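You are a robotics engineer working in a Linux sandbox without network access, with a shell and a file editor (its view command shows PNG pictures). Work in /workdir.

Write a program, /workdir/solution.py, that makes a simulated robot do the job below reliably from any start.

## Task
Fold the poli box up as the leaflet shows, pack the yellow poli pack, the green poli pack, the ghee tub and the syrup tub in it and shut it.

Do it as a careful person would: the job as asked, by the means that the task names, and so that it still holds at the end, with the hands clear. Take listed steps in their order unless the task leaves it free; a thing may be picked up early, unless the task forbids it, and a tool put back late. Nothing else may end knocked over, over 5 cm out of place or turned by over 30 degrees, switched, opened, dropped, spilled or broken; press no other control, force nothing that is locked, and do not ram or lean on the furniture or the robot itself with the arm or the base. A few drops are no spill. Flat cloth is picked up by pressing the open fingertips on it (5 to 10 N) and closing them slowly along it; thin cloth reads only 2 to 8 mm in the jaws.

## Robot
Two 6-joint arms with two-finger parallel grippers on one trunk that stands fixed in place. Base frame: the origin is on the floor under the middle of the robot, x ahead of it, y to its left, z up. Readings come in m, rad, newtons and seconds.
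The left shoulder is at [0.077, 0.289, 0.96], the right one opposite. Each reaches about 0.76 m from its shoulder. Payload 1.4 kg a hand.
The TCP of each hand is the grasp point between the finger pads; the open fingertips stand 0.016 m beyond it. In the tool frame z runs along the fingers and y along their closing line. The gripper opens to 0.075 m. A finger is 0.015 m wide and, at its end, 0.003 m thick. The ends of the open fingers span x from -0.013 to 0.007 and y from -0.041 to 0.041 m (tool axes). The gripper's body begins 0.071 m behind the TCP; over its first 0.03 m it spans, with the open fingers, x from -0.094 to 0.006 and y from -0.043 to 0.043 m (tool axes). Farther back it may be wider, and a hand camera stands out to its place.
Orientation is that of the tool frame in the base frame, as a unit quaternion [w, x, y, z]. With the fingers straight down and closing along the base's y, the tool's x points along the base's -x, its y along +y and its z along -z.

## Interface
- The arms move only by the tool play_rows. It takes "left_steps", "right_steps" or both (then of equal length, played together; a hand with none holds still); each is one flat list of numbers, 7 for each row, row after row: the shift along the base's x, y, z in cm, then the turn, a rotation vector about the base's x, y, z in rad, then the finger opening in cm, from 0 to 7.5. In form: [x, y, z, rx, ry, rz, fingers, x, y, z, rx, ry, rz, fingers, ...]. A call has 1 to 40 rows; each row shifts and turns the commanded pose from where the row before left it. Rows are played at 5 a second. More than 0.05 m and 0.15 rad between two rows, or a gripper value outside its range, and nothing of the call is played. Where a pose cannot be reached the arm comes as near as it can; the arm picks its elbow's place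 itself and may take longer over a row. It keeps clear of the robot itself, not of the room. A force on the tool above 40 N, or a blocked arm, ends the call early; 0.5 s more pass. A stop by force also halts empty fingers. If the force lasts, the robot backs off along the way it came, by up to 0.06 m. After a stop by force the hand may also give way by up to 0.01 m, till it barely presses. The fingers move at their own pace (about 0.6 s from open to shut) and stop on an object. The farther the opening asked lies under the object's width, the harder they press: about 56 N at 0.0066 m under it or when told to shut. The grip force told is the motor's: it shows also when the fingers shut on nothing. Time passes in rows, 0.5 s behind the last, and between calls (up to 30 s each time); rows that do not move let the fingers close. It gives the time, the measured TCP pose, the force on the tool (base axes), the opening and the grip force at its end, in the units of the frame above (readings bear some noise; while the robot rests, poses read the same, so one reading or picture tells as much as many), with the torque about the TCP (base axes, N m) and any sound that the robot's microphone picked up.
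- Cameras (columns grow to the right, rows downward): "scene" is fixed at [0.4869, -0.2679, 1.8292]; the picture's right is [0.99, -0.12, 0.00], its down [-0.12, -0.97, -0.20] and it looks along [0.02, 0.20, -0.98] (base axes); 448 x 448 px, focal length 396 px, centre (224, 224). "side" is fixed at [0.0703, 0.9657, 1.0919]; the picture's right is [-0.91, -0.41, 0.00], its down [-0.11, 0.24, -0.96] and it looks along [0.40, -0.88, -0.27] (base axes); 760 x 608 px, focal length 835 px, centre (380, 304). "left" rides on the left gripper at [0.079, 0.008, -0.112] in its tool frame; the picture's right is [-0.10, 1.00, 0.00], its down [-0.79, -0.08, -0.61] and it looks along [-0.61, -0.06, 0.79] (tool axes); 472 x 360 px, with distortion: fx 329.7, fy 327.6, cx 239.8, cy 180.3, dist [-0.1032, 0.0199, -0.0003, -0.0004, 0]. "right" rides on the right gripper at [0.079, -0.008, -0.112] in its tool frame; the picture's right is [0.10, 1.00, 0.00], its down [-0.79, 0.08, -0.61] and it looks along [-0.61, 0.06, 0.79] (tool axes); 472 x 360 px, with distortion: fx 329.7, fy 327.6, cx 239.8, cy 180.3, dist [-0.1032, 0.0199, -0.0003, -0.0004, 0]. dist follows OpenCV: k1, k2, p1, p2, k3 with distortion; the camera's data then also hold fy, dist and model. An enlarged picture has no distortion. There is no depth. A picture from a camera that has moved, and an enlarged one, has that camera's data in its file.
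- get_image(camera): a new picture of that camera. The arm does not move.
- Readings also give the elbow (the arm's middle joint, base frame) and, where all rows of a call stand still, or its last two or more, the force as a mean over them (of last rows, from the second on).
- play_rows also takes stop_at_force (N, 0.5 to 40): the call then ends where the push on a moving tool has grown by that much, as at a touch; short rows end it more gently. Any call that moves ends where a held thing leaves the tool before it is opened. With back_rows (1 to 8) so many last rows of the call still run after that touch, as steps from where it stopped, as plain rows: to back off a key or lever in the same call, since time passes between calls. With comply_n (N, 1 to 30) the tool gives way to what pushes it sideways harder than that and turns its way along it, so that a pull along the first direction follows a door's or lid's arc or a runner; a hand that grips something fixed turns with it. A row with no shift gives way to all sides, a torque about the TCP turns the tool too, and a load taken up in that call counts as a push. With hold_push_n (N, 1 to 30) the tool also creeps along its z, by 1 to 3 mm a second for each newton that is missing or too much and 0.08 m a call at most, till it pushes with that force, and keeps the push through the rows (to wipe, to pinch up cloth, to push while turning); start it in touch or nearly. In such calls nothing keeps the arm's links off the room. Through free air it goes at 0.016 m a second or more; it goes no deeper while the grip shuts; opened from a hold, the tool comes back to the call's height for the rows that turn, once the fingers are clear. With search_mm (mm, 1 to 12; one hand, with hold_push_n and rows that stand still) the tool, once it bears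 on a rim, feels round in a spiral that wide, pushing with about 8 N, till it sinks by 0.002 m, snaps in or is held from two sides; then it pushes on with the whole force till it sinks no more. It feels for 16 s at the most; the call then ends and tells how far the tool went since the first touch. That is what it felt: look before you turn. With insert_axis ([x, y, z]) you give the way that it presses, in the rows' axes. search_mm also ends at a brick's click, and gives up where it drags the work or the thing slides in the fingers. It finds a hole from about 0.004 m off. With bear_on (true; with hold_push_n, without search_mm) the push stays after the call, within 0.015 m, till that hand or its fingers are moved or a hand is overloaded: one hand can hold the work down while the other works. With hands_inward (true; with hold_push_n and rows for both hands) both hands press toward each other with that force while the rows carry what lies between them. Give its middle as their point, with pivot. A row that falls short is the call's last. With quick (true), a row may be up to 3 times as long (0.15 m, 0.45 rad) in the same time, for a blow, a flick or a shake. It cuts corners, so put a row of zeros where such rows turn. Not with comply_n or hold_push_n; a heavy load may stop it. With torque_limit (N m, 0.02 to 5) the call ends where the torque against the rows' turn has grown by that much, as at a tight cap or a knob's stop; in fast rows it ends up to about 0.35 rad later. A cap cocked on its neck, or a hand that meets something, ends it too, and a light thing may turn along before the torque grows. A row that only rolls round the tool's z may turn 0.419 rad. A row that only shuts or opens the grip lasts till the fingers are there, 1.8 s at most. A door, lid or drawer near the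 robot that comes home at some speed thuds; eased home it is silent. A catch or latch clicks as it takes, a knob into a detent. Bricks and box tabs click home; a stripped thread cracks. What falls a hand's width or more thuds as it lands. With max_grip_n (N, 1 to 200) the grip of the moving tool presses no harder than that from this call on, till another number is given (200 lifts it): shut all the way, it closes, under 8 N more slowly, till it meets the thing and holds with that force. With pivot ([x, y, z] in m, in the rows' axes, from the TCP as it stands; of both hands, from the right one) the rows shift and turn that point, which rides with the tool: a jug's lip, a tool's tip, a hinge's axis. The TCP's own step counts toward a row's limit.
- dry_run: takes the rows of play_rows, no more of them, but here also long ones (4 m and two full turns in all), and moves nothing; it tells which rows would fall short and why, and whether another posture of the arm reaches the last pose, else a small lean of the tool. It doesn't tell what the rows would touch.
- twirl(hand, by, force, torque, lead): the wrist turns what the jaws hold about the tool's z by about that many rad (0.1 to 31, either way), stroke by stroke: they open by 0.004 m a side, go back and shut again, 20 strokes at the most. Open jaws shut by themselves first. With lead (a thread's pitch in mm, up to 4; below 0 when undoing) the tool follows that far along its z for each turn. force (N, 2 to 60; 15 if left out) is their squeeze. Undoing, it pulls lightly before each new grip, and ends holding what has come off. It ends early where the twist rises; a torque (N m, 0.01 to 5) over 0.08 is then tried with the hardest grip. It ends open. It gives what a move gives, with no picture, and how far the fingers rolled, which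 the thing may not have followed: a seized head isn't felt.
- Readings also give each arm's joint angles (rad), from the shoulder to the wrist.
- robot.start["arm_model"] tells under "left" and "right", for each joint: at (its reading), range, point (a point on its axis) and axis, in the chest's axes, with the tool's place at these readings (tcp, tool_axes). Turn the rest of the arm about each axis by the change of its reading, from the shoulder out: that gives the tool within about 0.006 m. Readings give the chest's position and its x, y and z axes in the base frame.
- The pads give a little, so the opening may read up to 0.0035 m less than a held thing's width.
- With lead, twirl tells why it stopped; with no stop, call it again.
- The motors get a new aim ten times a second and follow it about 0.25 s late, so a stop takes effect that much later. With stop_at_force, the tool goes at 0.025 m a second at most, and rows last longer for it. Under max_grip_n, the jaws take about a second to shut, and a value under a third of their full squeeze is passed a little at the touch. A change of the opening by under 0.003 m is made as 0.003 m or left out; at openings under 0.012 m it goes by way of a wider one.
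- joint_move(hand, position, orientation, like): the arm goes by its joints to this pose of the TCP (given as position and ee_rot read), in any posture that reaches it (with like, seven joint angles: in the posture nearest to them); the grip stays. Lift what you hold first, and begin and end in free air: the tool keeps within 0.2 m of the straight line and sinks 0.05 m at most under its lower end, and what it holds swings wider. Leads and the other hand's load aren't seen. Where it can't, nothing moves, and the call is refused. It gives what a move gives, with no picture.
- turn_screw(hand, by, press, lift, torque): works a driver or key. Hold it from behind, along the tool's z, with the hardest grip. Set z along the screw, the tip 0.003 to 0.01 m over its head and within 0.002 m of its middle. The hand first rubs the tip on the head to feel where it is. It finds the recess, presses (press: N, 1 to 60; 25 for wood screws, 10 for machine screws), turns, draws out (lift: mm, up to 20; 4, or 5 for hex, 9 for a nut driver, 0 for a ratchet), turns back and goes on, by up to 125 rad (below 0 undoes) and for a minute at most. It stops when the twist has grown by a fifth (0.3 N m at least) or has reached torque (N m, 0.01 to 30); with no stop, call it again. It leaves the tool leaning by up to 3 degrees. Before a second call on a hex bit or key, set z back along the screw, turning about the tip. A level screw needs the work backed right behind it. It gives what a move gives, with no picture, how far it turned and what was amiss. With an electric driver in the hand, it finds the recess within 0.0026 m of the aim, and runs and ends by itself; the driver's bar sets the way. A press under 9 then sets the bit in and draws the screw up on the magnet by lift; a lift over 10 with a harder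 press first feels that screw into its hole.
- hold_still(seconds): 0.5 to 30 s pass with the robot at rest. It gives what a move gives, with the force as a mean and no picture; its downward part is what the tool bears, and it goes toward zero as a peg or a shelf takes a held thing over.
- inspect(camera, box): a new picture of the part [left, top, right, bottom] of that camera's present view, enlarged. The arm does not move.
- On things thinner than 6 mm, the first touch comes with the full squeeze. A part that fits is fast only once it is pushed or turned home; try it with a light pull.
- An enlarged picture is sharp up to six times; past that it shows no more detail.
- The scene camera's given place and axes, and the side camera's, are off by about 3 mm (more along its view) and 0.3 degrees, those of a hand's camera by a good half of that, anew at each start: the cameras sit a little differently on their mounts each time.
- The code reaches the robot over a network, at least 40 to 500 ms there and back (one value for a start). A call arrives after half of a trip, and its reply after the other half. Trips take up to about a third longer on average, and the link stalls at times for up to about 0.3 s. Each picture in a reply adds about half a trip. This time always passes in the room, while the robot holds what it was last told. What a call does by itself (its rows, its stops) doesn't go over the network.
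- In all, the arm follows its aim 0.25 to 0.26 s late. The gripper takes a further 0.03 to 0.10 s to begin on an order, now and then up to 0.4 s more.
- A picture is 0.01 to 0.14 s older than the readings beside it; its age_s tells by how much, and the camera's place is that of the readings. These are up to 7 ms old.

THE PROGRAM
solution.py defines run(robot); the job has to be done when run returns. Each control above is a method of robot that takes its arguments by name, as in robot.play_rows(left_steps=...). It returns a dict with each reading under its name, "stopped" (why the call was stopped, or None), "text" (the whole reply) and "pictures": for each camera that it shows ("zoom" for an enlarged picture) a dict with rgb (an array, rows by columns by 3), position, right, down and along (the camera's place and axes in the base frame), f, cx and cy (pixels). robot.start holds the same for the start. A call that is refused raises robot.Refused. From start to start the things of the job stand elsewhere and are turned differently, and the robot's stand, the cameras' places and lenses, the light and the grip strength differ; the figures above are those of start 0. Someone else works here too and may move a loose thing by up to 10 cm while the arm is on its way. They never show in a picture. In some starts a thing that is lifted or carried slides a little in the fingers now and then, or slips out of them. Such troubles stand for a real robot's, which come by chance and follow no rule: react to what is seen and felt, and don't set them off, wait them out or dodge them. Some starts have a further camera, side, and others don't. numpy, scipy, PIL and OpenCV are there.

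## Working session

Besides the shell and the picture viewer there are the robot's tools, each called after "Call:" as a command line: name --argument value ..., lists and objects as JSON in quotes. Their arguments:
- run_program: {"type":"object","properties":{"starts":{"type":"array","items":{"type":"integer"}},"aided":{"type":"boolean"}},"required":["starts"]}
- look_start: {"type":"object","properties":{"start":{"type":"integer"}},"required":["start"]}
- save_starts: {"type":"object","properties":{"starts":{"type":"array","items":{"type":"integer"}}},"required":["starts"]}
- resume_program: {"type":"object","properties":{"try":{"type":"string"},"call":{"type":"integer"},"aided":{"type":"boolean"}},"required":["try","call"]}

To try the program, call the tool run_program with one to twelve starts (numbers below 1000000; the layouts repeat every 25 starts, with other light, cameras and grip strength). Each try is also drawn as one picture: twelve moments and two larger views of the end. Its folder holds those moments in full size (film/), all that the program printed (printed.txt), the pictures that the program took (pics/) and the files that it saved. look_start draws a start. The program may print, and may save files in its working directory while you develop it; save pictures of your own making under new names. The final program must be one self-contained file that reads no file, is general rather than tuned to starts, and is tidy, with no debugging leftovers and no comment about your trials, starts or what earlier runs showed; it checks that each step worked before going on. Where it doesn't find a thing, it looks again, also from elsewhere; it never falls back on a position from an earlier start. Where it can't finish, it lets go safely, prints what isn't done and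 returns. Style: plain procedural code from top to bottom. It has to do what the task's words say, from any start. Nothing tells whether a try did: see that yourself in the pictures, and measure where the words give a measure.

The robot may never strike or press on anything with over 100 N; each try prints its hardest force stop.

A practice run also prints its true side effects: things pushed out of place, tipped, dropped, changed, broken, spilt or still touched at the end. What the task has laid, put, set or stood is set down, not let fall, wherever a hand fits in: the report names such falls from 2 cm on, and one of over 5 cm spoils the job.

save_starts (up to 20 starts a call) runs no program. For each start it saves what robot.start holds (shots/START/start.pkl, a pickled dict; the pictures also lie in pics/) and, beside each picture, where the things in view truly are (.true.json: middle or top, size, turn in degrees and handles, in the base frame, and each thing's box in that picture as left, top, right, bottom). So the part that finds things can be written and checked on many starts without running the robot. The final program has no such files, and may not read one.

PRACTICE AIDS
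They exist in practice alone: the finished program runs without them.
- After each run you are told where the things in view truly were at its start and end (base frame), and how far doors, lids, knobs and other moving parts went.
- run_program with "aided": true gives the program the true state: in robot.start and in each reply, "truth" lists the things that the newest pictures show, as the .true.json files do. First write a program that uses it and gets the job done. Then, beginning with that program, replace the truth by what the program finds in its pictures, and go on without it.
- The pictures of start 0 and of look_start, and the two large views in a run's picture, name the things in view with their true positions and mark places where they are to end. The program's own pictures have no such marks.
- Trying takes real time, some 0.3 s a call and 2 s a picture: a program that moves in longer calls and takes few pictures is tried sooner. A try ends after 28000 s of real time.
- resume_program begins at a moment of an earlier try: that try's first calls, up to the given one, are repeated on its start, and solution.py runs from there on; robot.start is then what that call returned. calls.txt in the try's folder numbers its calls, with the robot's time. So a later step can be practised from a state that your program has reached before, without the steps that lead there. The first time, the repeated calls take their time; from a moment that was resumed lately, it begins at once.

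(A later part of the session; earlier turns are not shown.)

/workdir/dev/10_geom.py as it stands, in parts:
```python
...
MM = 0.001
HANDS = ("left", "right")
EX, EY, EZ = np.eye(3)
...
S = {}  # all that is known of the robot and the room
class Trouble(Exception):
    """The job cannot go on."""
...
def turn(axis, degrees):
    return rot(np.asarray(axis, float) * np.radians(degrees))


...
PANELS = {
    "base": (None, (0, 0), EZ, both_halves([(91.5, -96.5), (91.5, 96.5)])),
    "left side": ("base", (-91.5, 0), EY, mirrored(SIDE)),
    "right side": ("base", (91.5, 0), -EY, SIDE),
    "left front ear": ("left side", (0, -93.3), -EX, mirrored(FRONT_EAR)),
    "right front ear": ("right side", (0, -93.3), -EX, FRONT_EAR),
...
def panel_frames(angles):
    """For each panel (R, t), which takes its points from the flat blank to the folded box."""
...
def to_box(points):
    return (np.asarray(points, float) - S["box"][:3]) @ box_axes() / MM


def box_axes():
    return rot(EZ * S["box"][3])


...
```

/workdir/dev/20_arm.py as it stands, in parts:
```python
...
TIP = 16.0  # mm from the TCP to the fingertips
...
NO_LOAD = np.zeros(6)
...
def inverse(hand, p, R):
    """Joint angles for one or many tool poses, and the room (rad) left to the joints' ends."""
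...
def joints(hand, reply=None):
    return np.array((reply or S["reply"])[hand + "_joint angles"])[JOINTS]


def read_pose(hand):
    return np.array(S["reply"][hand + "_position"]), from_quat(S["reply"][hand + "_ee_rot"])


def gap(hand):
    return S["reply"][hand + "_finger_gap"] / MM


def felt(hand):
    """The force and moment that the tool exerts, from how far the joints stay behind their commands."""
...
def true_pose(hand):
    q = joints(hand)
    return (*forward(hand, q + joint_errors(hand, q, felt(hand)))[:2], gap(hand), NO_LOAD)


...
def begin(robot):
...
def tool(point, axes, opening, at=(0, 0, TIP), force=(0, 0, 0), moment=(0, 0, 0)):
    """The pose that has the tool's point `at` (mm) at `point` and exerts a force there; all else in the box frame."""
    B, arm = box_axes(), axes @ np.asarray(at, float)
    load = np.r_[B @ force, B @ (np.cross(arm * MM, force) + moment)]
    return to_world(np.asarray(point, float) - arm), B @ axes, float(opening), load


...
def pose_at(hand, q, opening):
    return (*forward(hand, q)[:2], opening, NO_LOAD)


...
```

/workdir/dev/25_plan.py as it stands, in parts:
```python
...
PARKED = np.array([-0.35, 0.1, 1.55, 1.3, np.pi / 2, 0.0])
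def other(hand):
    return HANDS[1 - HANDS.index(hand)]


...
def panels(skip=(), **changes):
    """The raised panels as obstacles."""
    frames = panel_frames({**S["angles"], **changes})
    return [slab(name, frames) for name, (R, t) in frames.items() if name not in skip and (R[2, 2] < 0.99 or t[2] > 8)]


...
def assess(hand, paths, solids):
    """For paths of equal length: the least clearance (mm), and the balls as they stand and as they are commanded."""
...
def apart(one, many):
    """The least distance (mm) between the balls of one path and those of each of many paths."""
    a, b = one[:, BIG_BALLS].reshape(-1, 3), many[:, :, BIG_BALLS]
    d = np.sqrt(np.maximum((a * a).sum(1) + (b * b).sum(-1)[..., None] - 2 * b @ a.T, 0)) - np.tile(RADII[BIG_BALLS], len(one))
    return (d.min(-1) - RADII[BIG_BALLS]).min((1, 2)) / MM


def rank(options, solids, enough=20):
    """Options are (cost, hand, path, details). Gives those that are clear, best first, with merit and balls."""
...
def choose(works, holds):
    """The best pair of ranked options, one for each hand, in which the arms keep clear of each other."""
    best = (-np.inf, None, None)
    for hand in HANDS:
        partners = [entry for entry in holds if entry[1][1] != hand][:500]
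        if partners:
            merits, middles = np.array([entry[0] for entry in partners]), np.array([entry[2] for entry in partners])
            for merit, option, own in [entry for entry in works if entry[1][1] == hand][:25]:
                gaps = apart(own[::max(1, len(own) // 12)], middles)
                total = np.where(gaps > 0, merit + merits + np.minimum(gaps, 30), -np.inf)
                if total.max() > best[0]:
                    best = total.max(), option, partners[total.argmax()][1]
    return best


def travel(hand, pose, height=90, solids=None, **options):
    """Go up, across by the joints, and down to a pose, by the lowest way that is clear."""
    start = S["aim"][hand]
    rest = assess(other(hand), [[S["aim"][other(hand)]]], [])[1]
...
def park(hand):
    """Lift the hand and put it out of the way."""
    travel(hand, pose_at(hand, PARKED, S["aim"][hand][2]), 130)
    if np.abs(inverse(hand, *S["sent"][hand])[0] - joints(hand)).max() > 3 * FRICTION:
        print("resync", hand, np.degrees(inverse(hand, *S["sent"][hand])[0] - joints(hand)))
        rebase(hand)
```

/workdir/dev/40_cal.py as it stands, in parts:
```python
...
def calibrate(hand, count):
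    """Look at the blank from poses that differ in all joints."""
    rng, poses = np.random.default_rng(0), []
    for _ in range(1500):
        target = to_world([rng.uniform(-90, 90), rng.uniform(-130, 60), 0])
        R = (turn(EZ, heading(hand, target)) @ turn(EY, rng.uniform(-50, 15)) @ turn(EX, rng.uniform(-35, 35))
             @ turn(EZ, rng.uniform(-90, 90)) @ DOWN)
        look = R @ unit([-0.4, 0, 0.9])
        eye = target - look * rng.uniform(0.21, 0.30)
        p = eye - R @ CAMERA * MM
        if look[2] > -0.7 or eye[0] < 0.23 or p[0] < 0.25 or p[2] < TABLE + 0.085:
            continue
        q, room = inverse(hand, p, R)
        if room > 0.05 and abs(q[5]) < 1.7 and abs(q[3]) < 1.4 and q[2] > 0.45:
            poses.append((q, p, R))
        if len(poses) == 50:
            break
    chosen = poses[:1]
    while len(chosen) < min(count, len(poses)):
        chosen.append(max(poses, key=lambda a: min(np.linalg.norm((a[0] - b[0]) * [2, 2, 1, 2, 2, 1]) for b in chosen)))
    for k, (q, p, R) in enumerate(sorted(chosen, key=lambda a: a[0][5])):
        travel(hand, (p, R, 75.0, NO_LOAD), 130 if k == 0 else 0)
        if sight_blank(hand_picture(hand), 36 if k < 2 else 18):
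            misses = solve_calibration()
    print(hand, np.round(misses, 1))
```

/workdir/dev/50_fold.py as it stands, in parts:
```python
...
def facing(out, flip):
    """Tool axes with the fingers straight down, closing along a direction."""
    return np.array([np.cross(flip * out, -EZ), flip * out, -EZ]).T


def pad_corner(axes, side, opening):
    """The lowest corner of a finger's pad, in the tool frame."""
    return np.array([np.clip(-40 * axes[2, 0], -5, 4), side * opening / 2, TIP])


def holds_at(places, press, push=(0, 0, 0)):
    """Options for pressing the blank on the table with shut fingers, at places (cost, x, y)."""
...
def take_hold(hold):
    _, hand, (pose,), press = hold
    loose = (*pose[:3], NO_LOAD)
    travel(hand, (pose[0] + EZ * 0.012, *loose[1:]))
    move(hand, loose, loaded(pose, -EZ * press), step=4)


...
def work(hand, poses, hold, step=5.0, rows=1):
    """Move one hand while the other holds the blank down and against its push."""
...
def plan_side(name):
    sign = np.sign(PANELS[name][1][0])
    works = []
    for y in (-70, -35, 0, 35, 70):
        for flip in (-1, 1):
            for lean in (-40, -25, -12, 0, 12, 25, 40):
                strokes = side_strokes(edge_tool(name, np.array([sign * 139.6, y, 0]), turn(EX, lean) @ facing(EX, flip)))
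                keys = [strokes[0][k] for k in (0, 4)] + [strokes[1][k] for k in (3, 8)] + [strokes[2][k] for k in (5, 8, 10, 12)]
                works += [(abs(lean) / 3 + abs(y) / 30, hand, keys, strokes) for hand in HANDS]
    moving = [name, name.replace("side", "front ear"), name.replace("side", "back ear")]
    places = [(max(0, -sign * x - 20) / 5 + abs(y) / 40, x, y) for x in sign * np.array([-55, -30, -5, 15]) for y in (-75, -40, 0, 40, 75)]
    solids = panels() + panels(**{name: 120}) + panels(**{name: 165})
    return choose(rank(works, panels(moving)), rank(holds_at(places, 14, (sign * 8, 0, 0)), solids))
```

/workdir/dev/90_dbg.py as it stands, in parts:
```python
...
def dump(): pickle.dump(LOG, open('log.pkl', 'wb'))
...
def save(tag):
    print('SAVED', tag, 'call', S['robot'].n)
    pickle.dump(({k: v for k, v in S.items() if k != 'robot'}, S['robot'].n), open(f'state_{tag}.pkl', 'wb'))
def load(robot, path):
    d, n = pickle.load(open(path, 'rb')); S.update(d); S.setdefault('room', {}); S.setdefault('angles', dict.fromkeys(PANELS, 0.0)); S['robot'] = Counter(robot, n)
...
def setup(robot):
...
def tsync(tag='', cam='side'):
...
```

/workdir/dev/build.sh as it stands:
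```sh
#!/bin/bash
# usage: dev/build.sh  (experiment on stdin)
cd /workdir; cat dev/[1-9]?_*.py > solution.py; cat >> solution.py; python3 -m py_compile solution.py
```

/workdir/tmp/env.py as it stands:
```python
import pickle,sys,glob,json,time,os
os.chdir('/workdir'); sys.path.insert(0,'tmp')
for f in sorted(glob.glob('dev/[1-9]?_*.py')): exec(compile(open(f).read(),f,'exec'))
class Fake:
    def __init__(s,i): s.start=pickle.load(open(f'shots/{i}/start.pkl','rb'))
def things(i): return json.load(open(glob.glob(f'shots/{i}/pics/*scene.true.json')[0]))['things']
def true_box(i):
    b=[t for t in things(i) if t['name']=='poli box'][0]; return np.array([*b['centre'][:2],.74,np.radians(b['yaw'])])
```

```bash
cd /workdir; cat > dev/55_fold2.py <<'EOF'


def ear_stroke(name, axes):
    """The inner finger takes the ear round its crease, while the outer one comes to back the side up."""
    sx, sy = np.sign(PANELS[name][3][0])
    side = -np.sign(axes[0, 1] * sx)
    depth = 16.0
    edges = np.array([(x, 0, TIP - d) for d in range(0, 40, 2) for x in (6, -7 - 0.9 * d)])
    heights = (edges - pad_corner(axes, 0, 0)) @ axes[2]
    leading = max(edges[heights < depth], key=lambda point: -sy * (point @ axes[1]))
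    height = 47.7 - depth + (leading - pad_corner(axes, 0, 0)) @ axes[2]

    def pose(angle, share=0.0, off=0.0, lift=0.0, slack=4.0):
        c, s = np.cos(np.radians(angle)), np.sin(np.radians(angle))
        out = np.array([sx * c, sy * s, 0])
        touch = [sx * (91.5 - 33 * s), sy * (93.3 + 33 * c), height + lift] + out * (1.5 + off)
        thick = 6.0 * np.clip((110 - angle) / 40, 0, 1)
        opening = max(13.0, 93 + slack - sx * touch[0] - thick)
        force = -out * share * TORQUE * 43 / 33 * ([1, 1, 1] if angle < 115 else [0, 1, 1])
        return tool(touch, axes, opening, leading + EY * side * (opening / 2 + thick), force)

    stroke = [pose(0, off=12, lift=28), pose(0, off=12), pose(0)] + [pose(a, 1) for a in range(15, 121, 15)]
    return stroke + [pose(135, 1, slack=2), pose(152, 1, slack=0), pose(135, 0.6), pose(110, 0.3), pose(88, off=6), pose(88, off=6, lift=28)]


def flat_places():
    """Where the blank may be held against a level push."""
    places = [(0, x, y) for x in (-50, 0, 50) for y in (-55, 0, 55)]
    return places + [(1, x, y) for x in (-60, 0, 60) for y in (-180, -125, 125, 190, 260)]


def plan_ear(name):
    works = []
    for flip in (-1, 1):
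        for lean in (-35, -22, -10, 0, 10, 22, 35):
            for tilt in (-10, 0, 10):
                axes = turn(EX, lean) @ turn(EY, tilt) @ facing(EX, flip)
                stroke = ear_stroke(name, axes)
                sloping = axes[1, 0] * np.sign(PANELS[name][3][0][1]) > 0
                works += [(abs(lean) / 3 + abs(tilt) / 2 + 4 * sloping, hand, [stroke[k] for k in (0, 1, 5, 8, 12, 16)], stroke) for hand in HANDS]
    solids = panels() + panels(**{name: 60}) + panels(**{name: 120})
    return choose(rank(works, panels((name, PANELS[name][0]))), rank(holds_at(flat_places(), 8), solids))


def wall_strokes(x, upright):
    """A pad lifts the end of the inner wall; then the inner finger rolls it over, while the outer one backs the wall up."""
    side = np.sign(upright[1, 1])
    need = TORQUE * 180

    def point(y, front, top, inner):
        R, t = panel_frames({**S["angles"], "front wall": front, "wall top": top, "inner wall": inner})["inner wall"]
        return R @ [x, y, 0] + t, R[:, 2], -R[:, 1]

    def lift(front, share=0.0, push=0.0, off=0.0, down=0.0, up=0.0):
        axes = turn(EX, 3) @ upright
        tip, normal, out = point(-198, front, 7 * share, 6 * share)
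        return tool(tip - EY * off + EZ * up, axes, 75, pad_corner(axes, -side, 75), normal * share * need / 100 - out * push - EZ * down)

    def roll(front, top, inner, share=1.0, push=0.0, off=0.0, up=0.0):
        total = front + top + inner
        axes = turn(EX, np.interp(total, (190, 255), (15, 0))) @ upright
        tip, normal, out = point(-198, front, top, inner)
        tip = tip - 11 * (out if total > 90 else EZ) - 1.5 * (normal if total > 90 else EY) - EY * off + EZ * up
        opening = max(0.0, (tip[1] - 1.5 + 98 + np.interp(total, (190, 230), (5, 0))) / abs(axes[1, 1])) if total > 95 else 0.0
        force = normal * share * need / np.interp(total, (103, 115, 190, 200), (90, 42, 42, 36)) - out * push
        at = pad_corner(axes, side, opening + 3) - EZ * 1.5
        pose = tool(tip, axes, opening, at, force)
        lever = tip - [x, -96.5, 1.5]
        backing = max(0.0, (1.25 * need - np.cross(lever, force) @ -EX) / 45) * (total > 190)
        return (*pose[:3], pose[3] + tool(tip, axes, opening, at + axes.T @ ([x, -98, 46] - tip), EY * backing)[3])

    first = [lift(0, off=11, up=10), lift(0, off=11), lift(0, off=10, down=4), lift(0, 0, 2, down=4), lift(0, 0, 8, down=4),
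             lift(0, 0, 8), lift(6, 0.5, 8), lift(13, 1, 8), lift(25, 1, 8), lift(38, 1, 7), lift(27, 0.5, 3), lift(14, off=12)]
    second = [roll(15, 0, 0, 0, off=16), roll(15, 0, 0, 0, 2), roll(25, 4, 3, 0.6, 4), roll(36, 7, 6, 1, 3), roll(48, 7, 6, 1, 1)]
    second += [roll(a, 7, 6) for a in (60, 75, 90)] + [roll(90, a, 11) for a in range(15, 91, 15)]
    second += [roll(90, 90, a) for a in range(24, 85, 12)]
    return first, second


def plan_wall():
    works = []
    for x in (-20, 0, 20):
        for flip in (-1, 1):
            for lean in (-35, -22, -10, 0, 10, 22, 35):
                strokes = wall_strokes(x, turn(EY, lean) @ facing(EY, flip))
                keys = [strokes[0][k] for k in (0, 4, 9)] + [strokes[1][k] for k in (0, 7, 10, 13, 16, 19)]
                works += [(abs(lean) / 3 + abs(x) / 20, hand, keys, strokes) for hand in HANDS]
    places = [(abs(x) / 30 + max(0, y - 30) / 8, x, y) for x in (-50, -25, 0, 25, 50) for y in (10, 35, 55, 70)]
    moving = ("front wall", "wall top", "inner wall", "left front ear", "right front ear")
    return choose(rank(works, panels(moving)), rank(holds_at(places, 14, (0, -5, 0)), panels()))
EOF
cat >> dev/90_dbg.py <<'EOF'
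def desc(o):
    if o is None: return None
    p,R=o[2][min(1,len(o[2])-1)][:2]; q=inverse(o[1],p,R)[0]
    return '%s c%.0f %s t%d r%d'%(o[1][0],o[0],to_box(p+R[:,2]*.016).round().astype(int).tolist(),np.degrees(np.arccos(-R[2,2])),np.degrees(q[5]))
def ts(tag=''):
    r = tsync(tag, 'side' if S.get('side') else 'scene'); S['angles'].update(r); return r
EOF
cat > tmp/t1.py <<'EOF'
exec(open('/workdir/tmp/env.py').read())
for i in (0,7):
    begin(Fake(i)); S['room']={}; S['angles']=dict.fromkeys(PANELS,0.); S['box']=true_box(i)
    S['angles'].update({'right side':90,'left side':90})
    for n in [n for n in PANELS if 'ear' in n]+['wall']:
        t=time.time(); m,w,h=plan_ear(n) if 'ear' in n else plan_wall(); print(i,n,round(m,1),desc(w),desc(h),'%.1fs'%(time.time()-t)); S['angles'][n]=86
for p in w[3][1]:
    g=p[2]; print(to_box(p[0]+p[1]@[0,g/2,16]*MM),to_box(p[0]+p[1]@[0,-g/2,16]*MM),round(g),p[3][:3]@box_axes(),p[3][3:]@box_axes()*1000)
print(pickle.load(open('shots/7/start.pkl','rb'))['pictures'].keys())
EOF
python3 tmp/t1.py
```

```text
0 left front ear 68.5 r c0 [-118, -132, 32] t0 r67 l c2 [50, 55, 5] t0 r-82 2.0s
0 right front ear 60.2 l c7 [117, -139, 33] t21 r-17 r c2 [-60, -180, 5] t0 r84 0.7s
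0 left back ear -inf None None 0.4s
0 right back ear 65.0 l c4 [118, 146, 32] t0 r-31 r c1 [-60, -180, 5] t0 r0 1.4s
0 wall 58.3 r c7 [4, -161, 3] t22 r-15 l c4 [0, 35, 6] t21 r-90 1.2s
7 left front ear 67.8 r c0 [-117, -132, 32] t0 r76 l c1 [-60, 190, 5] t0 r0 2.1s
7 right front ear 69.0 r c0 [117, -132, 32] t0 r84 l c1 [-60, 190, 5] t0 r0 2.0s
7 left back ear 58.0 l c9 [-120, 148, 34] t10 r-27 r c1 [0, -180, 5] t0 r0 1.5s
7 right back ear 62.7 r c3 [118, 135, 32] t10 r-56 l c4 [-60, 260, 6] t21 r-48 2.0s
7 wall 63.5 r c1 [-20, -161, 2] t3 r-6 l c3 [0, 35, 6] t21 r41 2.2s
[ -20.  -213.5   13.5] [ -20.  -213.5   13.5] 0 [0. 0. 0.] [0. 0. 0.]
[ -20.  -197.5   13.5] [ -20.  -197.5   13.5] 0 [ 0.   1.9 -0.5] [23.6  0.   0. ]
[ -20.  -188.9   35.7] [ -20.  -188.9   35.7] 0 [-0.   4.4 -0.5] [57.5 -0.   0. ]
[ -20.  -174.7   55.8] [ -20.  -174.7   55.8] 0 [ 0.   4.4 -0.2] [58.8  0.   0. ]
[ -20. -159.   70.] [ -20. -159.   70.] 0 [-0.   3.3  0.7] [48.2 -0.   0. ]
[ -20.  -140.8   80.7] [ -20.  -140.8   80.7] 0 [0.  3.1 0.9] [46.5 -0.   0. ]
[ -20.  -115.6   88.4] [ -20.  -115.6   88.4] 0 [0.  3.2 0.1] [44.1  0.   0. ]
[-20.  -91.6  89.9] [ -20.  -102.6   87. ] 11 [ 0.   3.1 -0.7] [30.2  0.   0. ]
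[-20.  -82.9  87.6] [ -20.  -102.6   82.4] 20 [-0.   6.2 -3. ] [22.5 -0.   0. ]
[-20.  -73.   82.5] [ -20.  -102.6   74.6] 31 [-0.   5.2 -4.5] [-39.8  -0.    0. ]
[-20.  -64.9  75. ] [ -20.  -102.6   64.8] 39 [-0.   3.8 -5.7] [-103.9   -0.     0. ]
[-20.  -58.9  65.6] [ -20.  -102.6   53.9] 45 [-0.   2.2 -6.5] [-157.9    0.     0. ]
[-20.  -55.6  54.9] [ -20.  -102.6   42.4] 49 [-0.   0.5 -6.8] [-192.7   -0.     0. ]
[-20.  -55.1  43.8] [ -20.  -102.4   31.4] 49 [ 0.   1.5 -6.8] [-186.2    0.     0. ]
[-20. -57.  36.] [ -20.  -100.9   26.9] 45 [ 0.   0.8 -7.3] [-218.6    0.     0. ]
[-20.  -60.3  29.3] [-20.  -99.5  23.1] 40 [ 0.   1.  -6.5] [-225.4   -0.     0. ]
[-20.  -64.8  23.5] [-20.  -98.1  19.8] 33 [ 0.   1.3 -5.4] [-240.   -0.    0.]
[-20.  -70.6  18.7] [-20.  -97.9  17. ] 27 [ 0.   1.5 -4. ] [-261.2    0.     0. ]
[-20.  -77.2  15.1] [-20.  -98.   14.9] 21 [ 0.   1.8 -2.5] [-280.2   -0.     0. ]
[-20.  -84.3  13. ] [-20. -98.  13.] 14 [-0.   2.1 -0.8] [-293.    0.    0.]
dict_keys(['scene', 'right', 'left', 'side'])
```

```bash
cd /workdir; cat >> dev/90_dbg.py <<'EOF'
def lag(h):
    p, R = true_pose(h)[:2]; a = S['aim'][h]; B = box_axes()
    return 'lag %s F %s' % (((p + R[:, 2] * .016 - a[0] - a[1][:, 2] * .016) @ B / MM).round().astype(int), (felt(h)[:3] @ B).round().astype(int))
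def do_side(name):
    m, w, hold = plan_side(name); print(name, round(m), desc(w), desc(hold)); h = w[1]
    take_hold(hold); travel(h, w[3][0][0], 60)
    for stroke, top in zip(w[3], (9, 10, 13)):
        work(h, stroke[:top], hold); ts('  ' + lag(h)); work(h, stroke[top:], hold)
    park(h); park(hold[1]); ts('rest')
def do_ear(name):
    m, w, hold = plan_ear(name); print(name, round(m), desc(w), desc(hold)); h = w[1]; stroke = w[3]
    take_hold(hold); travel(h, stroke[0], 80)
    work(h, stroke[:9], hold, 7); ts('  ' + lag(h)); work(h, stroke[9:13], hold, 7); ts('  ' + lag(h) + ' gap %.1f/%.1f' % (gap(h), stroke[12][2])); work(h, stroke[13:], hold, 10)
    park(h); park(hold[1]); ts('rest')
EOF
cat > /tmp/e.py <<'EOF'
def run(robot):
    setup(robot); ts()
    for n in ('right side','left side'): do_side(n); save(n[0])
EOF
dev/build.sh < /tmp/e.py
```

```text
(no output)
```

Call:
run_program --starts '[7]' --aided true

```text
start 7: the program crashed; ended at 165 s after 47 calls; force stops 2, the hardest at 40 N; side effects: none; picture: runs/033_start7/film.png
truly, at the start (base frame, m): poli box middle [0.359, -0.152, 0.741], turned 3.0 degrees; poli pack middle [0.31, -0.517, 0.757], turned 92.0 degrees; poli box inside top [0.359, -0.15, 0.743], turned 3.0 degrees; poli pack middle [0.39, -0.514, 0.757], turned 92.0 degrees; ghee tub middle [0.476, -0.556, 0.759], turned 92.0 degrees; syrup tub middle [0.473, -0.466, 0.759], turned 92.0 degrees; poli box left back ear middle [0.237, -0.038, 0.741], turned to 0.0 degrees (shut 90.0, open 0.0); poli box back wall middle [0.352, -0.031, 0.741], turned to -0.0 degrees (shut 90.0, open 0.0); poli box left lid wing middle [0.24, 0.081, 0.741], turned to 0.0 degrees (shut 90.0, open 0.0); poli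 box lid middle [0.346, 0.084, 0.741], turned to 0.0 degrees (shut 90.0, open 0.0); poli box left side middle [0.244, -0.158, 0.741], turned to 0.0 degrees (shut 90.0, open 0.0); poli box right back ear middle [0.468, -0.025, 0.741], turned to 0.0 degrees (shut 90.0, open 0.0); poli box right lid wing middle [0.451, 0.093, 0.741], turned to 0.0 degrees (shut 90.0, open 0.0); poli box lid flap middle [0.34, 0.195, 0.741], turned to 0.0 degrees (shut 90.0, open 0.0); poli box right side middle [0.475, -0.145, 0.741], turned to 0.0 degrees (shut 90.0, open 0.0); poli box left front ear middle [0.251, -0.281, 0.741], turned to -0.0 degrees (shut 90.0, open 0.0)
truly, at the end (base frame, m): poli box middle [0.331, -0.139, 0.741], turned -13.0 degrees; poli pack middle [0.31, -0.517, 0.757], turned 92.0 degrees; poli box inside top [0.331, -0.137, 0.743], turned -13.0 degrees; poli pack middle [0.39, -0.514, 0.757], turned 92.0 degrees; ghee tub middle [0.476, -0.556, 0.759], turned 92.0 degrees; syrup tub middle [0.473, -0.466, 0.759], turned 92.0 degrees; poli box inner wall middle [0.29, -0.309, 0.742], turned to -0.0 degrees (shut 90.0, open 0.0); order tray middle [0.395, -0.514, 0.746], turned 92.0 degrees; poli box wall top middle [0.297, -0.283, 0.742], turned to -0.0 degrees (shut 90.0, open 0.0); poli box right front ear middle [0.415, -0.285, 0.742], turned to 0.0 degrees (shut 90.0, open 0.0); poli box front wall middle [0.303, -0.256, 0.742], turned to 0.1 degrees (shut 90.0, open 0.0); poli box lid flap middle [0.412, 0.199, 0.741], turned to 0.0 degrees (shut 90.0, open 0.0); poli box left front ear middle [0.19, -0.231, 0.742], turned to 0.2 degrees (shut 90.0, open 0.0); red napkin middle [0.593, 0.379, 0.755], its own corners [[0.56, 0.349, 0.741], [0.503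, 0.409, 0.747], [0.562, 0.44, 0.743], [0.685, 0.283, 0.741]], 33% lying open; poli box right side middle [0.444, -0.165, 0.742], turned to 0.6 degrees (shut 90.0, open 0.0); poli box left lid wing middle [0.284, 0.119, 0.742], turned to 0.0 degrees (shut 90.0, open 0.0)
truly, parts that move: poli box left back ear turns from 90 (shut) to 0 (open) degrees: 0 at the start, 0 to 0.5 on the way, 0.5 at the end; poli box back wall turns from 90 (shut) to 0 (open) degrees: -0 at the start, -0 to 0.1 on the way, 0.1 at the end; poli box left lid wing turns from 90 (shut) to 0 (open) degrees: 0 at the start, 0 to 0 on the way, 0 at the end; poli box lid turns from 90 (shut) to 0 (open) degrees: 0 at the start, -0.1 to 0 on the way, -0.1 at the end; poli box left side turns from 90 (shut) to 0 (open) degrees: 0 at the start, 0 to 0.3 on the way, 0.3 at the end; poli box right back ear turns from 90 (shut) to 0 (open) degrees: 0 at the start, 0 to 0.3 on the way, 0.3 at the end; poli box right lid wing turns from 90 (shut) to 0 (open) degrees: 0 at the start, 0 to 0 on the way, 0 at the end; poli box lid flap turns from 90 (shut) to 0 (open) degrees: 0 at the start, 0 to 0 on the way, 0 at the end
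tight travel left -13.065896223333084
short: ["left hand out of reach, approached as far as the arm can: row 20 (row 20: the arm would meet the robot's body; short by 0.01 m and 0.0 rad)"]
tight travel left -3.540611770698523
left [0.9 2.8 2.9 2.7 2.1 2.5 4.7]
resync left [ 0.  -0.7 -0.5  0.4  0.4  0.4]
right [0.4 2.7 3.3 3.1 1.8 3.4 4.8 2.2 1.4 2.3 1.8 3.6 2.1]
[ 361.3 -148.6  737.3    3.9] 0.6922767
left [-0.7 -0.7 -0.4  0.3  1.2 -1.8  0.   0.1  0.2  0.6  0.7  0. ] [-1.3 -1.5  1.2]
right [ 2.  -0.3 -0.1 -1.5  2.5  0.7  0.   0.   0.1  0.3  0.6  0. ] [ 0.4 -0.   1.8]
SAVED cal call 31
 #32  
right side 59 r c2 [102, -70, 2] t3 r92 l c5 [-5, 75, 6] t22 r84
short: [' row 16 (left hand): the force on the tool passed its limit at 40 N (the readings are from after the stop); the commanded pose is now the measured one']
  lag [0 0 0] F [0 0 0] #37 RS=1 ('moved', [-28.0, 13.0, -16.0], 'tilt', 0)
short: ['row 11 (right hand): the force on the tool passed its limit at 40 N (the readings are from after the stop); the commanded pose is now the measured one']
  lag [0 0 0] F [-1  0  0] #40  ('moved', [2.0, -2.0, 0.0], 'tilt', 0)
  lag [-53 -22  -7] F [-3 -2 -5] #43  
resync right [-0.2  0.  -0.7  1.1 -0.4 -0.4]
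resync left [ 0.3  0.5 -2.3  3.  -0.4  0.4]
rest #47  ('moved', [-2.0, 2.0, 0.0], 'tilt', 0)
SAVED r call 47
Traceback (most recent call last):
  File "solution.py", line 1032, in run
    for n in ('right side','left side'): do_side(n); save(n[0])
                                         ~~~~~~~^^^
  File "solution.py", line 1020, in do_side
    m, w, hold = plan_side(name); print(name, round(m), desc(w), desc(hold)); h = w[1]
                                              ~~~~~^^^
OverflowError: cannot convert float infinity to integer
```

```bash
cd /workdir; sed -n '33,41p' runs/033_start7/calls.txt | cut -c1-400; ls runs/033_start7 runs/033_start7/pics | tail -12; python3 - <<'EOF'
exec(open('/workdir/tmp/env.py').read())
for f in ('028_start0','030_start0'):
  for h,n,act,sent,lead,aim,q,p,quat,F,M in pickle.load(open(f'runs/{f}/log.pkl','rb'))[:14]:
    if np.abs(aim[3]).max()>1: print(f[:3],n,h[0],'cmd',aim[3][:3],'rep',-np.array(F),'M',np.array(M)*10)
EOF
```

```text
33 120.5 s play_rows
34 122.9 s play_rows
35 128.7 s play_rows
36 132.8 s play_rows
37 133.0 s inspect
38 136.4 s play_rows
39 139.2 s play_rows
40 139.6 s inspect
41 142.3 s play_rows
043_right.json
043_right.png
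045_zoom.json
045_zoom.png
052_zoom.json
052_zoom.png
056_zoom.json
056_zoom.png
060_zoom.json
060_zoom.png
065_zoom.json
065_zoom.png
028 33 r cmd [  0.   0. -14.] rep [  0.1  -1.2 -14.7] M [0.3 0.2 0.4]
028 35 r cmd [  0.   0. -14.] rep [  0.1  -0.1 -14.1] M [0.1 0.4 0.3]
028 36 l cmd [-7.9 -9.  -4. ] rep [-10.9  -9.   -2.7] M [ 3.6 -2.5 -1. ]
028 36 r cmd [  5.6   6.3 -14. ] rep [  8.   11.3 -15.3] M [-0.4  1.   0.3]
028 37 l cmd [-8.5 -9.7 -1.7] rep [-15.5  -8.3   4.1] M [ 1.1 -0.8 -1.3]
028 37 r cmd [  6.    6.8 -14. ] rep [  6.5   7.9 -14.7] M [-1.1  0.9  0.4]
028 39 r cmd [  0.   0. -14.] rep [ -0.4   0.4 -14.3] M [0.1 0.  0.4]
030 42 r cmd [  0.   0. -14.] rep [ -0.3  -0.4 -15. ] M [-0.3 -0.2 -0.1]
030 43 l cmd [-6.6 -7.5 -4. ] rep [-0.4 -8.9 -5.5] M [ 1.9 -3.5 -0.5]
030 43 r cmd [  4.6   5.2 -14. ] rep [  2.5   2.2 -14.4] M [-1.9  1.1  0.3]
030 44 l cmd [-8.2 -9.3  1.7] rep [-5.6 -8.9 -0.3] M [ 4.5 -4.7 -1.6]
030 44 r cmd [  5.7   6.5 -14. ] rep [  4.9   5.9 -13.6] M [-1.4  1.7  0.4]
030 46 l cmd [-8.6 -9.8 -1.5] rep [-5.1 -2.6 -0.1] M [ 2.7 -2.4 -1.4]
030 46 r cmd [  6.    6.8 -14. ] rep [  7.7   9.2 -15.4] M [-1.5  0.2  0.2]
030 48 r cmd [  0.   0. -14.] rep [ -0.1  -1.5 -14.8] M [ 0.  -0.2 -0.5]
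030 50 r cmd [  0.   0. -14.] rep [ -0.9  -0.2 -14.8] M [0.  0.4 0.5]
030 51 l cmd [-5.3 -6.   1.3] rep [-5.9 -2.1 -0.1] M [ 0.3 -0.1  0.2]
030 51 r cmd [  3.7   4.2 -14. ] rep [  0.5   1.6 -13.4] M [-1.4  2.1  0.9]
```

```bash
cd /workdir
python3 - <<'EOF'
s=open('dev/25_plan.py').read()
s=s.replace('''        partners = [entry for entry in holds if entry[1][1] != hand][:500]
        if partners:
            merits, middles = np.array([entry[0] for entry in partners]), np.array([entry[2] for entry in partners])
            for merit, option, own in [entry for entry in works if entry[1][1] == hand][:25]:
                gaps = apart(own[::max(1, len(own) // 12)], middles)
                total = np.where(gaps > 0, merit + merits + np.minimum(gaps, 30), -np.inf)
                if total.max() > best[0]:
                    best = total.max(), option, partners[total.argmax()][1]
''','''        partners = [entry for entry in holds if entry[1][1] != hand]
        if not partners:
            continue
        merits, middles = np.array([entry[0] for entry in partners]), np.array([entry[2] for entry in partners])
        for merit, option, own in [entry for entry in works if entry[1][1] == hand][:40]:
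            twist = np.abs([np.cross(p - middles[:, 0, 0], load[:3])[:, 2] + load[5] for p, _, _, load in option[2]]).max(0)
            total = merit + merits - 40 * np.maximum(twist - 0.2, 0)
            fit = np.flatnonzero((twist < 0.5) & (total + 30 > best[0]))[:250]
            if len(fit):
                gaps = apart(own, middles[fit])
                total = np.where(gaps > 0, total[fit] + np.minimum(gaps, 30), -np.inf)
                if total.max() > best[0]:
                    best = total.max(), option, partners[fit[total.argmax()]][1]
''')
s=s.replace('in which the arms keep clear of each other.','in which the arms keep apart and the blank does not spin.')
open('dev/25_plan.py','w').write(s)
s=open('dev/50_fold.py').read()
s=s.replace("for x in sign * np.array([-55, -30, -5, 15]) for y in (-75, -40, 0, 40, 75)]","for x in sign * np.array([-60, -40, -20]) for y in (-85, -55, -20, 20, 55, 85)]").replace('-sign * x - 20) / 5 + abs(y) / 40','-sign * x - 30) / 5 + abs(y) / 40')
open('dev/50_fold.py','w').write(s)
s=open('dev/55_fold2.py').read()
s=s.replace("holds_at(flat_places(), 8)","holds_at(flat_places(), 14)")
open('dev/55_fold2.py','w').write(s)
EOF
cat > tmp/t1.py <<'EOF'
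exec(open('/workdir/tmp/env.py').read())
for i in (0,7,1):
    begin(Fake(i)); S['room']={}; S['angles']=dict.fromkeys(PANELS,0.); S['box']=true_box(i)
    if i==7:
        for h in HANDS: print(h,np.degrees(joints(h)),read_pose(h)[0]*1000,assess(h,[[S['aim'][h]],[pose_at(h,PARKED,75)]],[])[0],pose_at(h,PARKED,75)[0]*1000)
    for n in ['right side','left side']+[n for n in PANELS if 'ear' in n]+['wall']:
        t=time.time(); m,w,h=plan_ear(n) if 'ear' in n else plan_side(n) if 'side' in n else plan_wall(); print(i,n,round(m,1),desc(w),desc(h),'%.1fs'%(time.time()-t)); S['angles'][n]=88
EOF
python3 tmp/t1.py
```

```text
0 right side 61.2 l c1 [102, 35, 2] t3 r-22 r c8 [-40, 20, 7] t35 r-90 0.9s
0 left side 40.8 r c5 [-102, -30, 3] t12 r76 l c5 [20, -20, 7] t35 r33 1.5s
0 left front ear 67.8 r c0 [-118, -132, 32] t0 r67 l c2 [0, 55, 6] t21 r-8 0.5s
0 right front ear 57.2 l c7 [117, -139, 33] t21 r-17 r c5 [0, -180, 7] t35 r36 0.4s
0 left back ear -inf None None 0.4s
0 right back ear 63.1 l c4 [118, 146, 32] t0 r-31 r c1 [-60, -180, 5] t0 r0 0.4s
0 wall 58.3 r c7 [4, -161, 3] t22 r-15 l c4 [0, 35, 6] t21 r-90 0.7s
left [50.6 29.7 72.9 77.  90.2 50.4] [273.6 -11.9 953.5] [40.4 51.5] [ 340.   402.1 1018.7]
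right [-59.3   2.   93.4  84.4  90.3 -59.2] [ 157.7 -540.6 1020.3] [ 8.2 51.5] [ 340.  -402.3 1018.7]
7 right side 44.4 l c16 [102, 67, 5] t40 r-42 r c9 [-40, 55, 7] t35 r70 1.3s
7 left side 18.3 r c11 [-102, -65, 4] t25 r74 l c6 [20, -55, 7] t35 r37 1.0s
7 left front ear 67.0 r c0 [-117, -132, 32] t0 r76 l c2 [0, 55, 6] t22 r0 0.5s
7 right front ear 67.4 r c0 [117, -132, 32] t0 r84 l c3 [0, 55, 6] t22 r-41 0.5s
7 left back ear 56.0 l c9 [-120, 148, 34] t10 r-27 r c1 [60, -180, 5] t0 r0 0.4s
7 right back ear 61.5 r c3 [118, 135, 32] t10 r-56 l c4 [60, 260, 6] t21 r33 0.4s
7 wall 63.5 r c3 [4, -161, 3] t10 r-6 l c3 [0, 35, 6] t21 r41 0.7s
1 right side 44.5 l c8 [102, -5, 4] t25 r100 r c10 [-60, -20, 8] t46 r0 1.3s
1 left side 26.5 r c13 [-102, 3, 5] t40 r-35 l c5 [20, 20, 7] t35 r32 1.9s
1 left front ear 62.4 r c4 [-118, -146, 32] t0 r-42 l c1 [60, 190, 5] t0 r0 0.7s
1 right front ear 54.4 l c8 [120, -135, 35] t14 r-50 r c6 [0, -180, 8] t46 r84 0.5s
1 left back ear 65.4 l c0 [-118, 132, 32] t0 r92 r c2 [60, -180, 5] t0 r85 0.4s
1 right back ear 67.1 l c0 [118, 132, 32] t0 r91 r c1 [-60, -180, 5] t0 r0 0.4s
1 wall 63.0 r c3 [4, -161, 3] t10 r30 l c3 [0, 35, 6] t21 r39 0.9s
```

```bash
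cd /workdir; python3 - <<'EOF'
s=open('dev/40_cal.py').read()
s=s.replace("and q[2] > 0.45:","and q[2] > 0.45 and assess(hand, [[(p, R, 75.0, NO_LOAD)]], [])[0] > 20:")
open('dev/40_cal.py','w').write(s)
s=open('dev/90_dbg.py').read()
s=s.replace("work(h, stroke[:top], hold); ts('  ' + lag(h)); work(h, stroke[top:], hold)","bad = work(h, stroke[:top], hold); ts('  ' + lag(h))\n        if bad: raise Trouble(bad)\n        work(h, stroke[top:], hold)")
open('dev/90_dbg.py','w').write(s)
EOF
cat > /tmp/e.py <<'EOF'
def run(robot):
    load(robot,'/workdir/runs/033_start7/state_cal.pkl'); ts()
    try:
        for n in ('right side','left side'): do_side(n); save(n[0])
    finally: dump()
EOF
dev/build.sh < /tmp/e.py
```

```text
(no output)
```

Call:
resume_program --try "033_start7" --call 31 --aided true

```text
start 7: the program crashed; ended at 132 s after 6 calls; force stops 1, the hardest at 40 N; side effects: poli box is still touched; picture: runs/034_start7/film.png
truly, at the start (base frame, m): poli box middle [0.359, -0.152, 0.741], turned 3.0 degrees; poli pack middle [0.31, -0.517, 0.757], turned 92.0 degrees; poli box inside top [0.359, -0.15, 0.743], turned 3.0 degrees; poli pack middle [0.39, -0.514, 0.757], turned 92.0 degrees; ghee tub middle [0.476, -0.556, 0.759], turned 92.0 degrees; syrup tub middle [0.473, -0.466, 0.759], turned 92.0 degrees; poli box left back ear middle [0.237, -0.038, 0.741], turned to 0.0 degrees (shut 90.0, open 0.0); poli box back wall middle [0.352, -0.031, 0.741], turned to -0.0 degrees (shut 90.0, open 0.0); poli box left lid wing middle [0.24, 0.081, 0.741], turned to 0.0 degrees (shut 90.0, open 0.0); poli box lid middle [0.346, 0.084, 0.741], turned to 0.0 degrees (shut 90.0, open 0.0); poli box left side middle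 [0.244, -0.158, 0.741], turned to 0.0 degrees (shut 90.0, open 0.0); poli box right back ear middle [0.468, -0.025, 0.741], turned to 0.0 degrees (shut 90.0, open 0.0); poli box right lid wing middle [0.451, 0.093, 0.741], turned to 0.0 degrees (shut 90.0, open 0.0); poli box lid flap middle [0.34, 0.195, 0.741], turned to 0.0 degrees (shut 90.0, open 0.0); poli box right side middle [0.475, -0.145, 0.741], turned to 0.0 degrees (shut 90.0, open 0.0); poli box left front ear middle [0.251, -0.281, 0.741], turned to -0.0 degrees (shut 90.0, open 0.0)
truly, at the end (base frame, m): poli box middle [0.359, -0.151, 0.741], turned 3.0 degrees; poli pack middle [0.31, -0.517, 0.757], turned 92.0 degrees; poli box inside top [0.359, -0.149, 0.743], turned 3.0 degrees; poli pack middle [0.39, -0.514, 0.757], turned 92.0 degrees; ghee tub middle [0.476, -0.556, 0.759], turned 92.0 degrees; syrup tub middle [0.473, -0.466, 0.759], turned 92.0 degrees; poli box right side middle [0.475, -0.145, 0.742], turned to 0.0 degrees (shut 90.0, open 0.0); poli box left side middle [0.244, -0.158, 0.742], turned to 0.0 degrees (shut 90.0, open 0.0); poli box right back ear middle [0.468, -0.025, 0.742], turned to 0.0 degrees (shut 90.0, open 0.0); poli box back wall middle [0.353, -0.031, 0.741], turned to 0.0 degrees (shut 90.0, open 0.0); poli box left back ear middle [0.237, -0.038, 0.742], turned to 0.0 degrees (shut 90.0, open 0.0); poli box front wall middle [0.366, -0.272, 0.742], turned to 0.0 degrees (shut 90.0, open 0.0); poli box left front ear middle [0.251, -0.28, 0.742], turned to 0.0 degrees (shut 90.0, open 0.0); poli box right front ear middle [0.481, -0.267, 0.742], turned to 0.0 degrees (shut 90.0, open 0.0); poli box wall top middle [0.368, -0.299, 0.742], turned to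 -0.0 degrees (shut 90.0, open 0.0); poli box inner wall middle [0.369, -0.326, 0.742], turned to -0.0 degrees (shut 90.0, open 0.0)
truly, parts that move: poli box left back ear turns from 90 (shut) to 0 (open) degrees: 0 at the start, 0 to 0 on the way, 0 at the end; poli box back wall turns from 90 (shut) to 0 (open) degrees: -0 at the start, -0 to -0 on the way, 0 at the end; poli box left lid wing turns from 90 (shut) to 0 (open) degrees: 0 at the start, 0 to 0 on the way, 0 at the end; poli box lid turns from 90 (shut) to 0 (open) degrees: 0 at the start, 0 to 0 on the way, 0 at the end; poli box left side turns from 90 (shut) to 0 (open) degrees: 0 at the start, 0 to 0 on the way, 0 at the end; poli box right back ear turns from 90 (shut) to 0 (open) degrees: 0 at the start, 0 to 0 on the way, 0 at the end; poli box right lid wing turns from 90 (shut) to 0 (open) degrees: 0 at the start, 0 to 0 on the way, 0 at the end; poli box lid flap turns from 90 (shut) to 0 (open) degrees: 0 at the start, 0 to 0 on the way, 0 at the end
 #32  
right side 44 l c14 [102, 32, 5] t40 r-38 r c8 [-40, 20, 7] t35 r69
short: ['row 10 (right hand): the force on the tool passed its limit at 40 N (the readings are from after the stop); the commanded pose is now the measured one']
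  lag [0 0 0] F [-1  0  0] #37  
Traceback (most recent call last):
  File "solution.py", line 1040, in run
    for n in ('right side','left side'): do_side(n); save(n[0])
                                         ~~~~~~~^^^
  File "solution.py", line 1029, in do_side
    if bad: raise Trouble(bad)
            ^^^^^^^^^^^^^^^^^^
<run_path>.Trouble: stopped in row 10 (right hand): the force on the tool passed its limit at 40 N (the readings are from after the stop); the commanded pose is now the measured one
```

```bash
cd /workdir; cat > /tmp/e.py <<'EOF'
def run(robot):
    load(robot,'/workdir/runs/033_start7/state_cal.pkl'); ts()
    m, w, hold = plan_side('right side'); h=w[1]; o=hold[1]; st=w[3][0]
    def rep(t): print(t,'holder',-np.array(S['reply'][o+'_wrist_force']),np.array(S['reply'][o+'_moment'])*10,lag(o),'| worker',-np.array(S['reply'][h+'_wrist_force']),lag(h))
    take_hold(hold); rep('hold'); travel(h, st[0], 60); rep('there')
    for k in range(1,9):
        if work(h,[st[k]],hold): print(S['reply']['text'][:700]); break
        rep(k)
    ts(); dump()
EOF
dev/build.sh < /tmp/e.py
```

```text
(no output)
```

Call:
resume_program --try "033_start7" --call 31 --aided true

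```text
start 7: the program ran to its end; ended at 135 s after 9 calls; force stops 0; side effects: poli box is still touched; poli box right side is still touched; picture: runs/035_start7/film.png
truly, at the start (base frame, m): poli box middle [0.359, -0.152, 0.741], turned 3.0 degrees; poli pack middle [0.31, -0.517, 0.757], turned 92.0 degrees; poli box inside top [0.359, -0.15, 0.743], turned 3.0 degrees; poli pack middle [0.39, -0.514, 0.757], turned 92.0 degrees; ghee tub middle [0.476, -0.556, 0.759], turned 92.0 degrees; syrup tub middle [0.473, -0.466, 0.759], turned 92.0 degrees; poli box left back ear middle [0.237, -0.038, 0.741], turned to 0.0 degrees (shut 90.0, open 0.0); poli box back wall middle [0.352, -0.031, 0.741], turned to -0.0 degrees (shut 90.0, open 0.0); poli box left lid wing middle [0.24, 0.081, 0.741], turned to 0.0 degrees (shut 90.0, open 0.0); poli box lid middle [0.346, 0.084, 0.741], turned to 0.0 degrees (shut 90.0, open 0.0); poli box left side middle [0.244, -0.158, 0.741], turned to 0.0 degrees (shut 90.0, open 0.0); poli box right back ear middle [0.468, -0.025, 0.741], turned to 0.0 degrees (shut 90.0, open 0.0); poli box right lid wing middle [0.451, 0.093, 0.741], turned to 0.0 degrees (shut 90.0, open 0.0); poli box lid flap middle [0.34, 0.195, 0.741], turned to 0.0 degrees (shut 90.0, open 0.0); poli box right side middle [0.475, -0.145, 0.741], turned to 0.0 degrees (shut 90.0, open 0.0); poli box left front ear middle [0.251, -0.281, 0.741], turned to -0.0 degrees (shut 90.0, open 0.0)
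truly, at the end (base frame, m): poli box middle [0.36, -0.151, 0.741], turned 3.0 degrees; poli pack middle [0.31, -0.517, 0.757], turned 92.0 degrees; poli box inside top [0.359, -0.149, 0.743], turned 3.0 degrees; poli pack middle [0.39, -0.514, 0.757], turned 92.0 degrees; ghee tub middle [0.476, -0.556, 0.759], turned 92.0 degrees; syrup tub middle [0.473, -0.466, 0.759], turned 92.0 degrees; poli box right side middle [0.475, -0.145, 0.742], turned to 0.0 degrees (shut 90.0, open 0.0); poli box left side middle [0.244, -0.158, 0.742], turned to 0.0 degrees (shut 90.0, open 0.0); poli box right back ear middle [0.468, -0.025, 0.742], turned to 0.0 degrees (shut 90.0, open 0.0); poli box back wall middle [0.353, -0.03, 0.741], turned to 0.0 degrees (shut 90.0, open 0.0); poli box left back ear middle [0.238, -0.038, 0.742], turned to 0.0 degrees (shut 90.0, open 0.0); poli box front wall middle [0.366, -0.272, 0.742], turned to 0.0 degrees (shut 90.0, open 0.0); poli box left front ear middle [0.251, -0.28, 0.742], turned to 0.0 degrees (shut 90.0, open 0.0); poli box right front ear middle [0.482, -0.267, 0.742], turned to -0.0 degrees (shut 90.0, open 0.0); poli box wall top middle [0.368, -0.299, 0.742], turned to -0.0 degrees (shut 90.0, open 0.0); poli box inner wall middle [0.369, -0.326, 0.742], turned to -0.0 degrees (shut 90.0, open 0.0)
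truly, parts that move: poli box left back ear turns from 90 (shut) to 0 (open) degrees: 0 at the start, 0 to 0 on the way, 0 at the end; poli box back wall turns from 90 (shut) to 0 (open) degrees: -0 at the start, -0 to -0 on the way, 0 at the end; poli box left lid wing turns from 90 (shut) to 0 (open) degrees: 0 at the start, 0 to 0 on the way, 0 at the end; poli box lid turns from 90 (shut) to 0 (open) degrees: 0 at the start, 0 to 0 on the way, 0 at the end; poli box left side turns from 90 (shut) to 0 (open) degrees: 0 at the start, 0 to 0 on the way, 0 at the end; poli box right back ear turns from 90 (shut) to 0 (open) degrees: 0 at the start, 0 to 0 on the way, 0 at the end; poli box right lid wing turns from 90 (shut) to 0 (open) degrees: 0 at the start, 0 to 0 on the way, 0 at the end; poli box lid flap turns from 90 (shut) to 0 (open) degrees: 0 at the start, 0 to 0 on the way, 0 at the end
 #32  
hold holder [  0.9   1.2 -17.9] [-1.2 -1.8 -0.8] lag [1 2 2] F [  0   0 -14] | worker [-0.4  0.2 -0.9] lag [1 2 1] F [1 0 0]
there holder [  1.    1.4 -18.4] [-0.4 -2.  -0.4] lag [1 2 2] F [  0   0 -14] | worker [ 2.1 -1.9 -1.6] lag [-4  0  1] F [ 20 -15   0]
1 holder [  1.3   0.5 -17.5] [-1.  -1.4 -0.7] lag [1 2 2] F [  0   0 -14] | worker [-1.6  0.7 -0.3] lag [-3 -1  2] F [ 20 -15  -1]
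2 holder [  1.    1.3 -18.1] [-0.6 -1.1 -0.8] lag [1 2 2] F [  0   0 -14] | worker [-5.5  4.2 -4.5] lag [-3  1 -1] F [ 14 -11  -4]
3 holder [  1.6   3.1 -16.1] [ 1.  -1.4  0.9] lag [1 2 2] F [  2   0 -13] | worker [-1.4 -2.5 -3.5] lag [ 1 -1  0] F [10 -9 -4]
short: ['stopped in row 3 (left hand): the arm was blocked (hand on something outside); the commanded pose is now the measured one']
t: 134.2
left_position: [0.4603, -0.1152, 0.7665]
left_ee_rot: [0.258, 0.633, 0.682, -0.26]
left_wrist_force: [-1.0, 0.7, 0.6]
left_moment: [-0.01, -0.17, 0.0]
left_finger_gap: 0.075
left_finger_force: 0.0
left_joint angles: [0.696, 1.075, 0.0, 1.164, 0.347, 1.038, -0.644]
left_elbow: [0.2531, 0.138, 1.086]
right_position: [0.3093, -0.1401, 0.7635]
right_ee_rot: [-0.012, 0.428, 0.845, 0.321]
right_wrist_force: [0.1, -0.6, 0.5]
right_moment: [0.07, 0.09, 0.0]
right_finger_gap: 0.0
right_finger_force: 37.9
right_joint angles: [0.155, 0.482, 0.0, 2.632, -0.372, 1.04, 1.203]
right_elbow: [0.2009, -0.2779, 1.1939]
left joints allow a turn about the tool's z of: [1.396, -2.793]
right joints allow 
 #40
```

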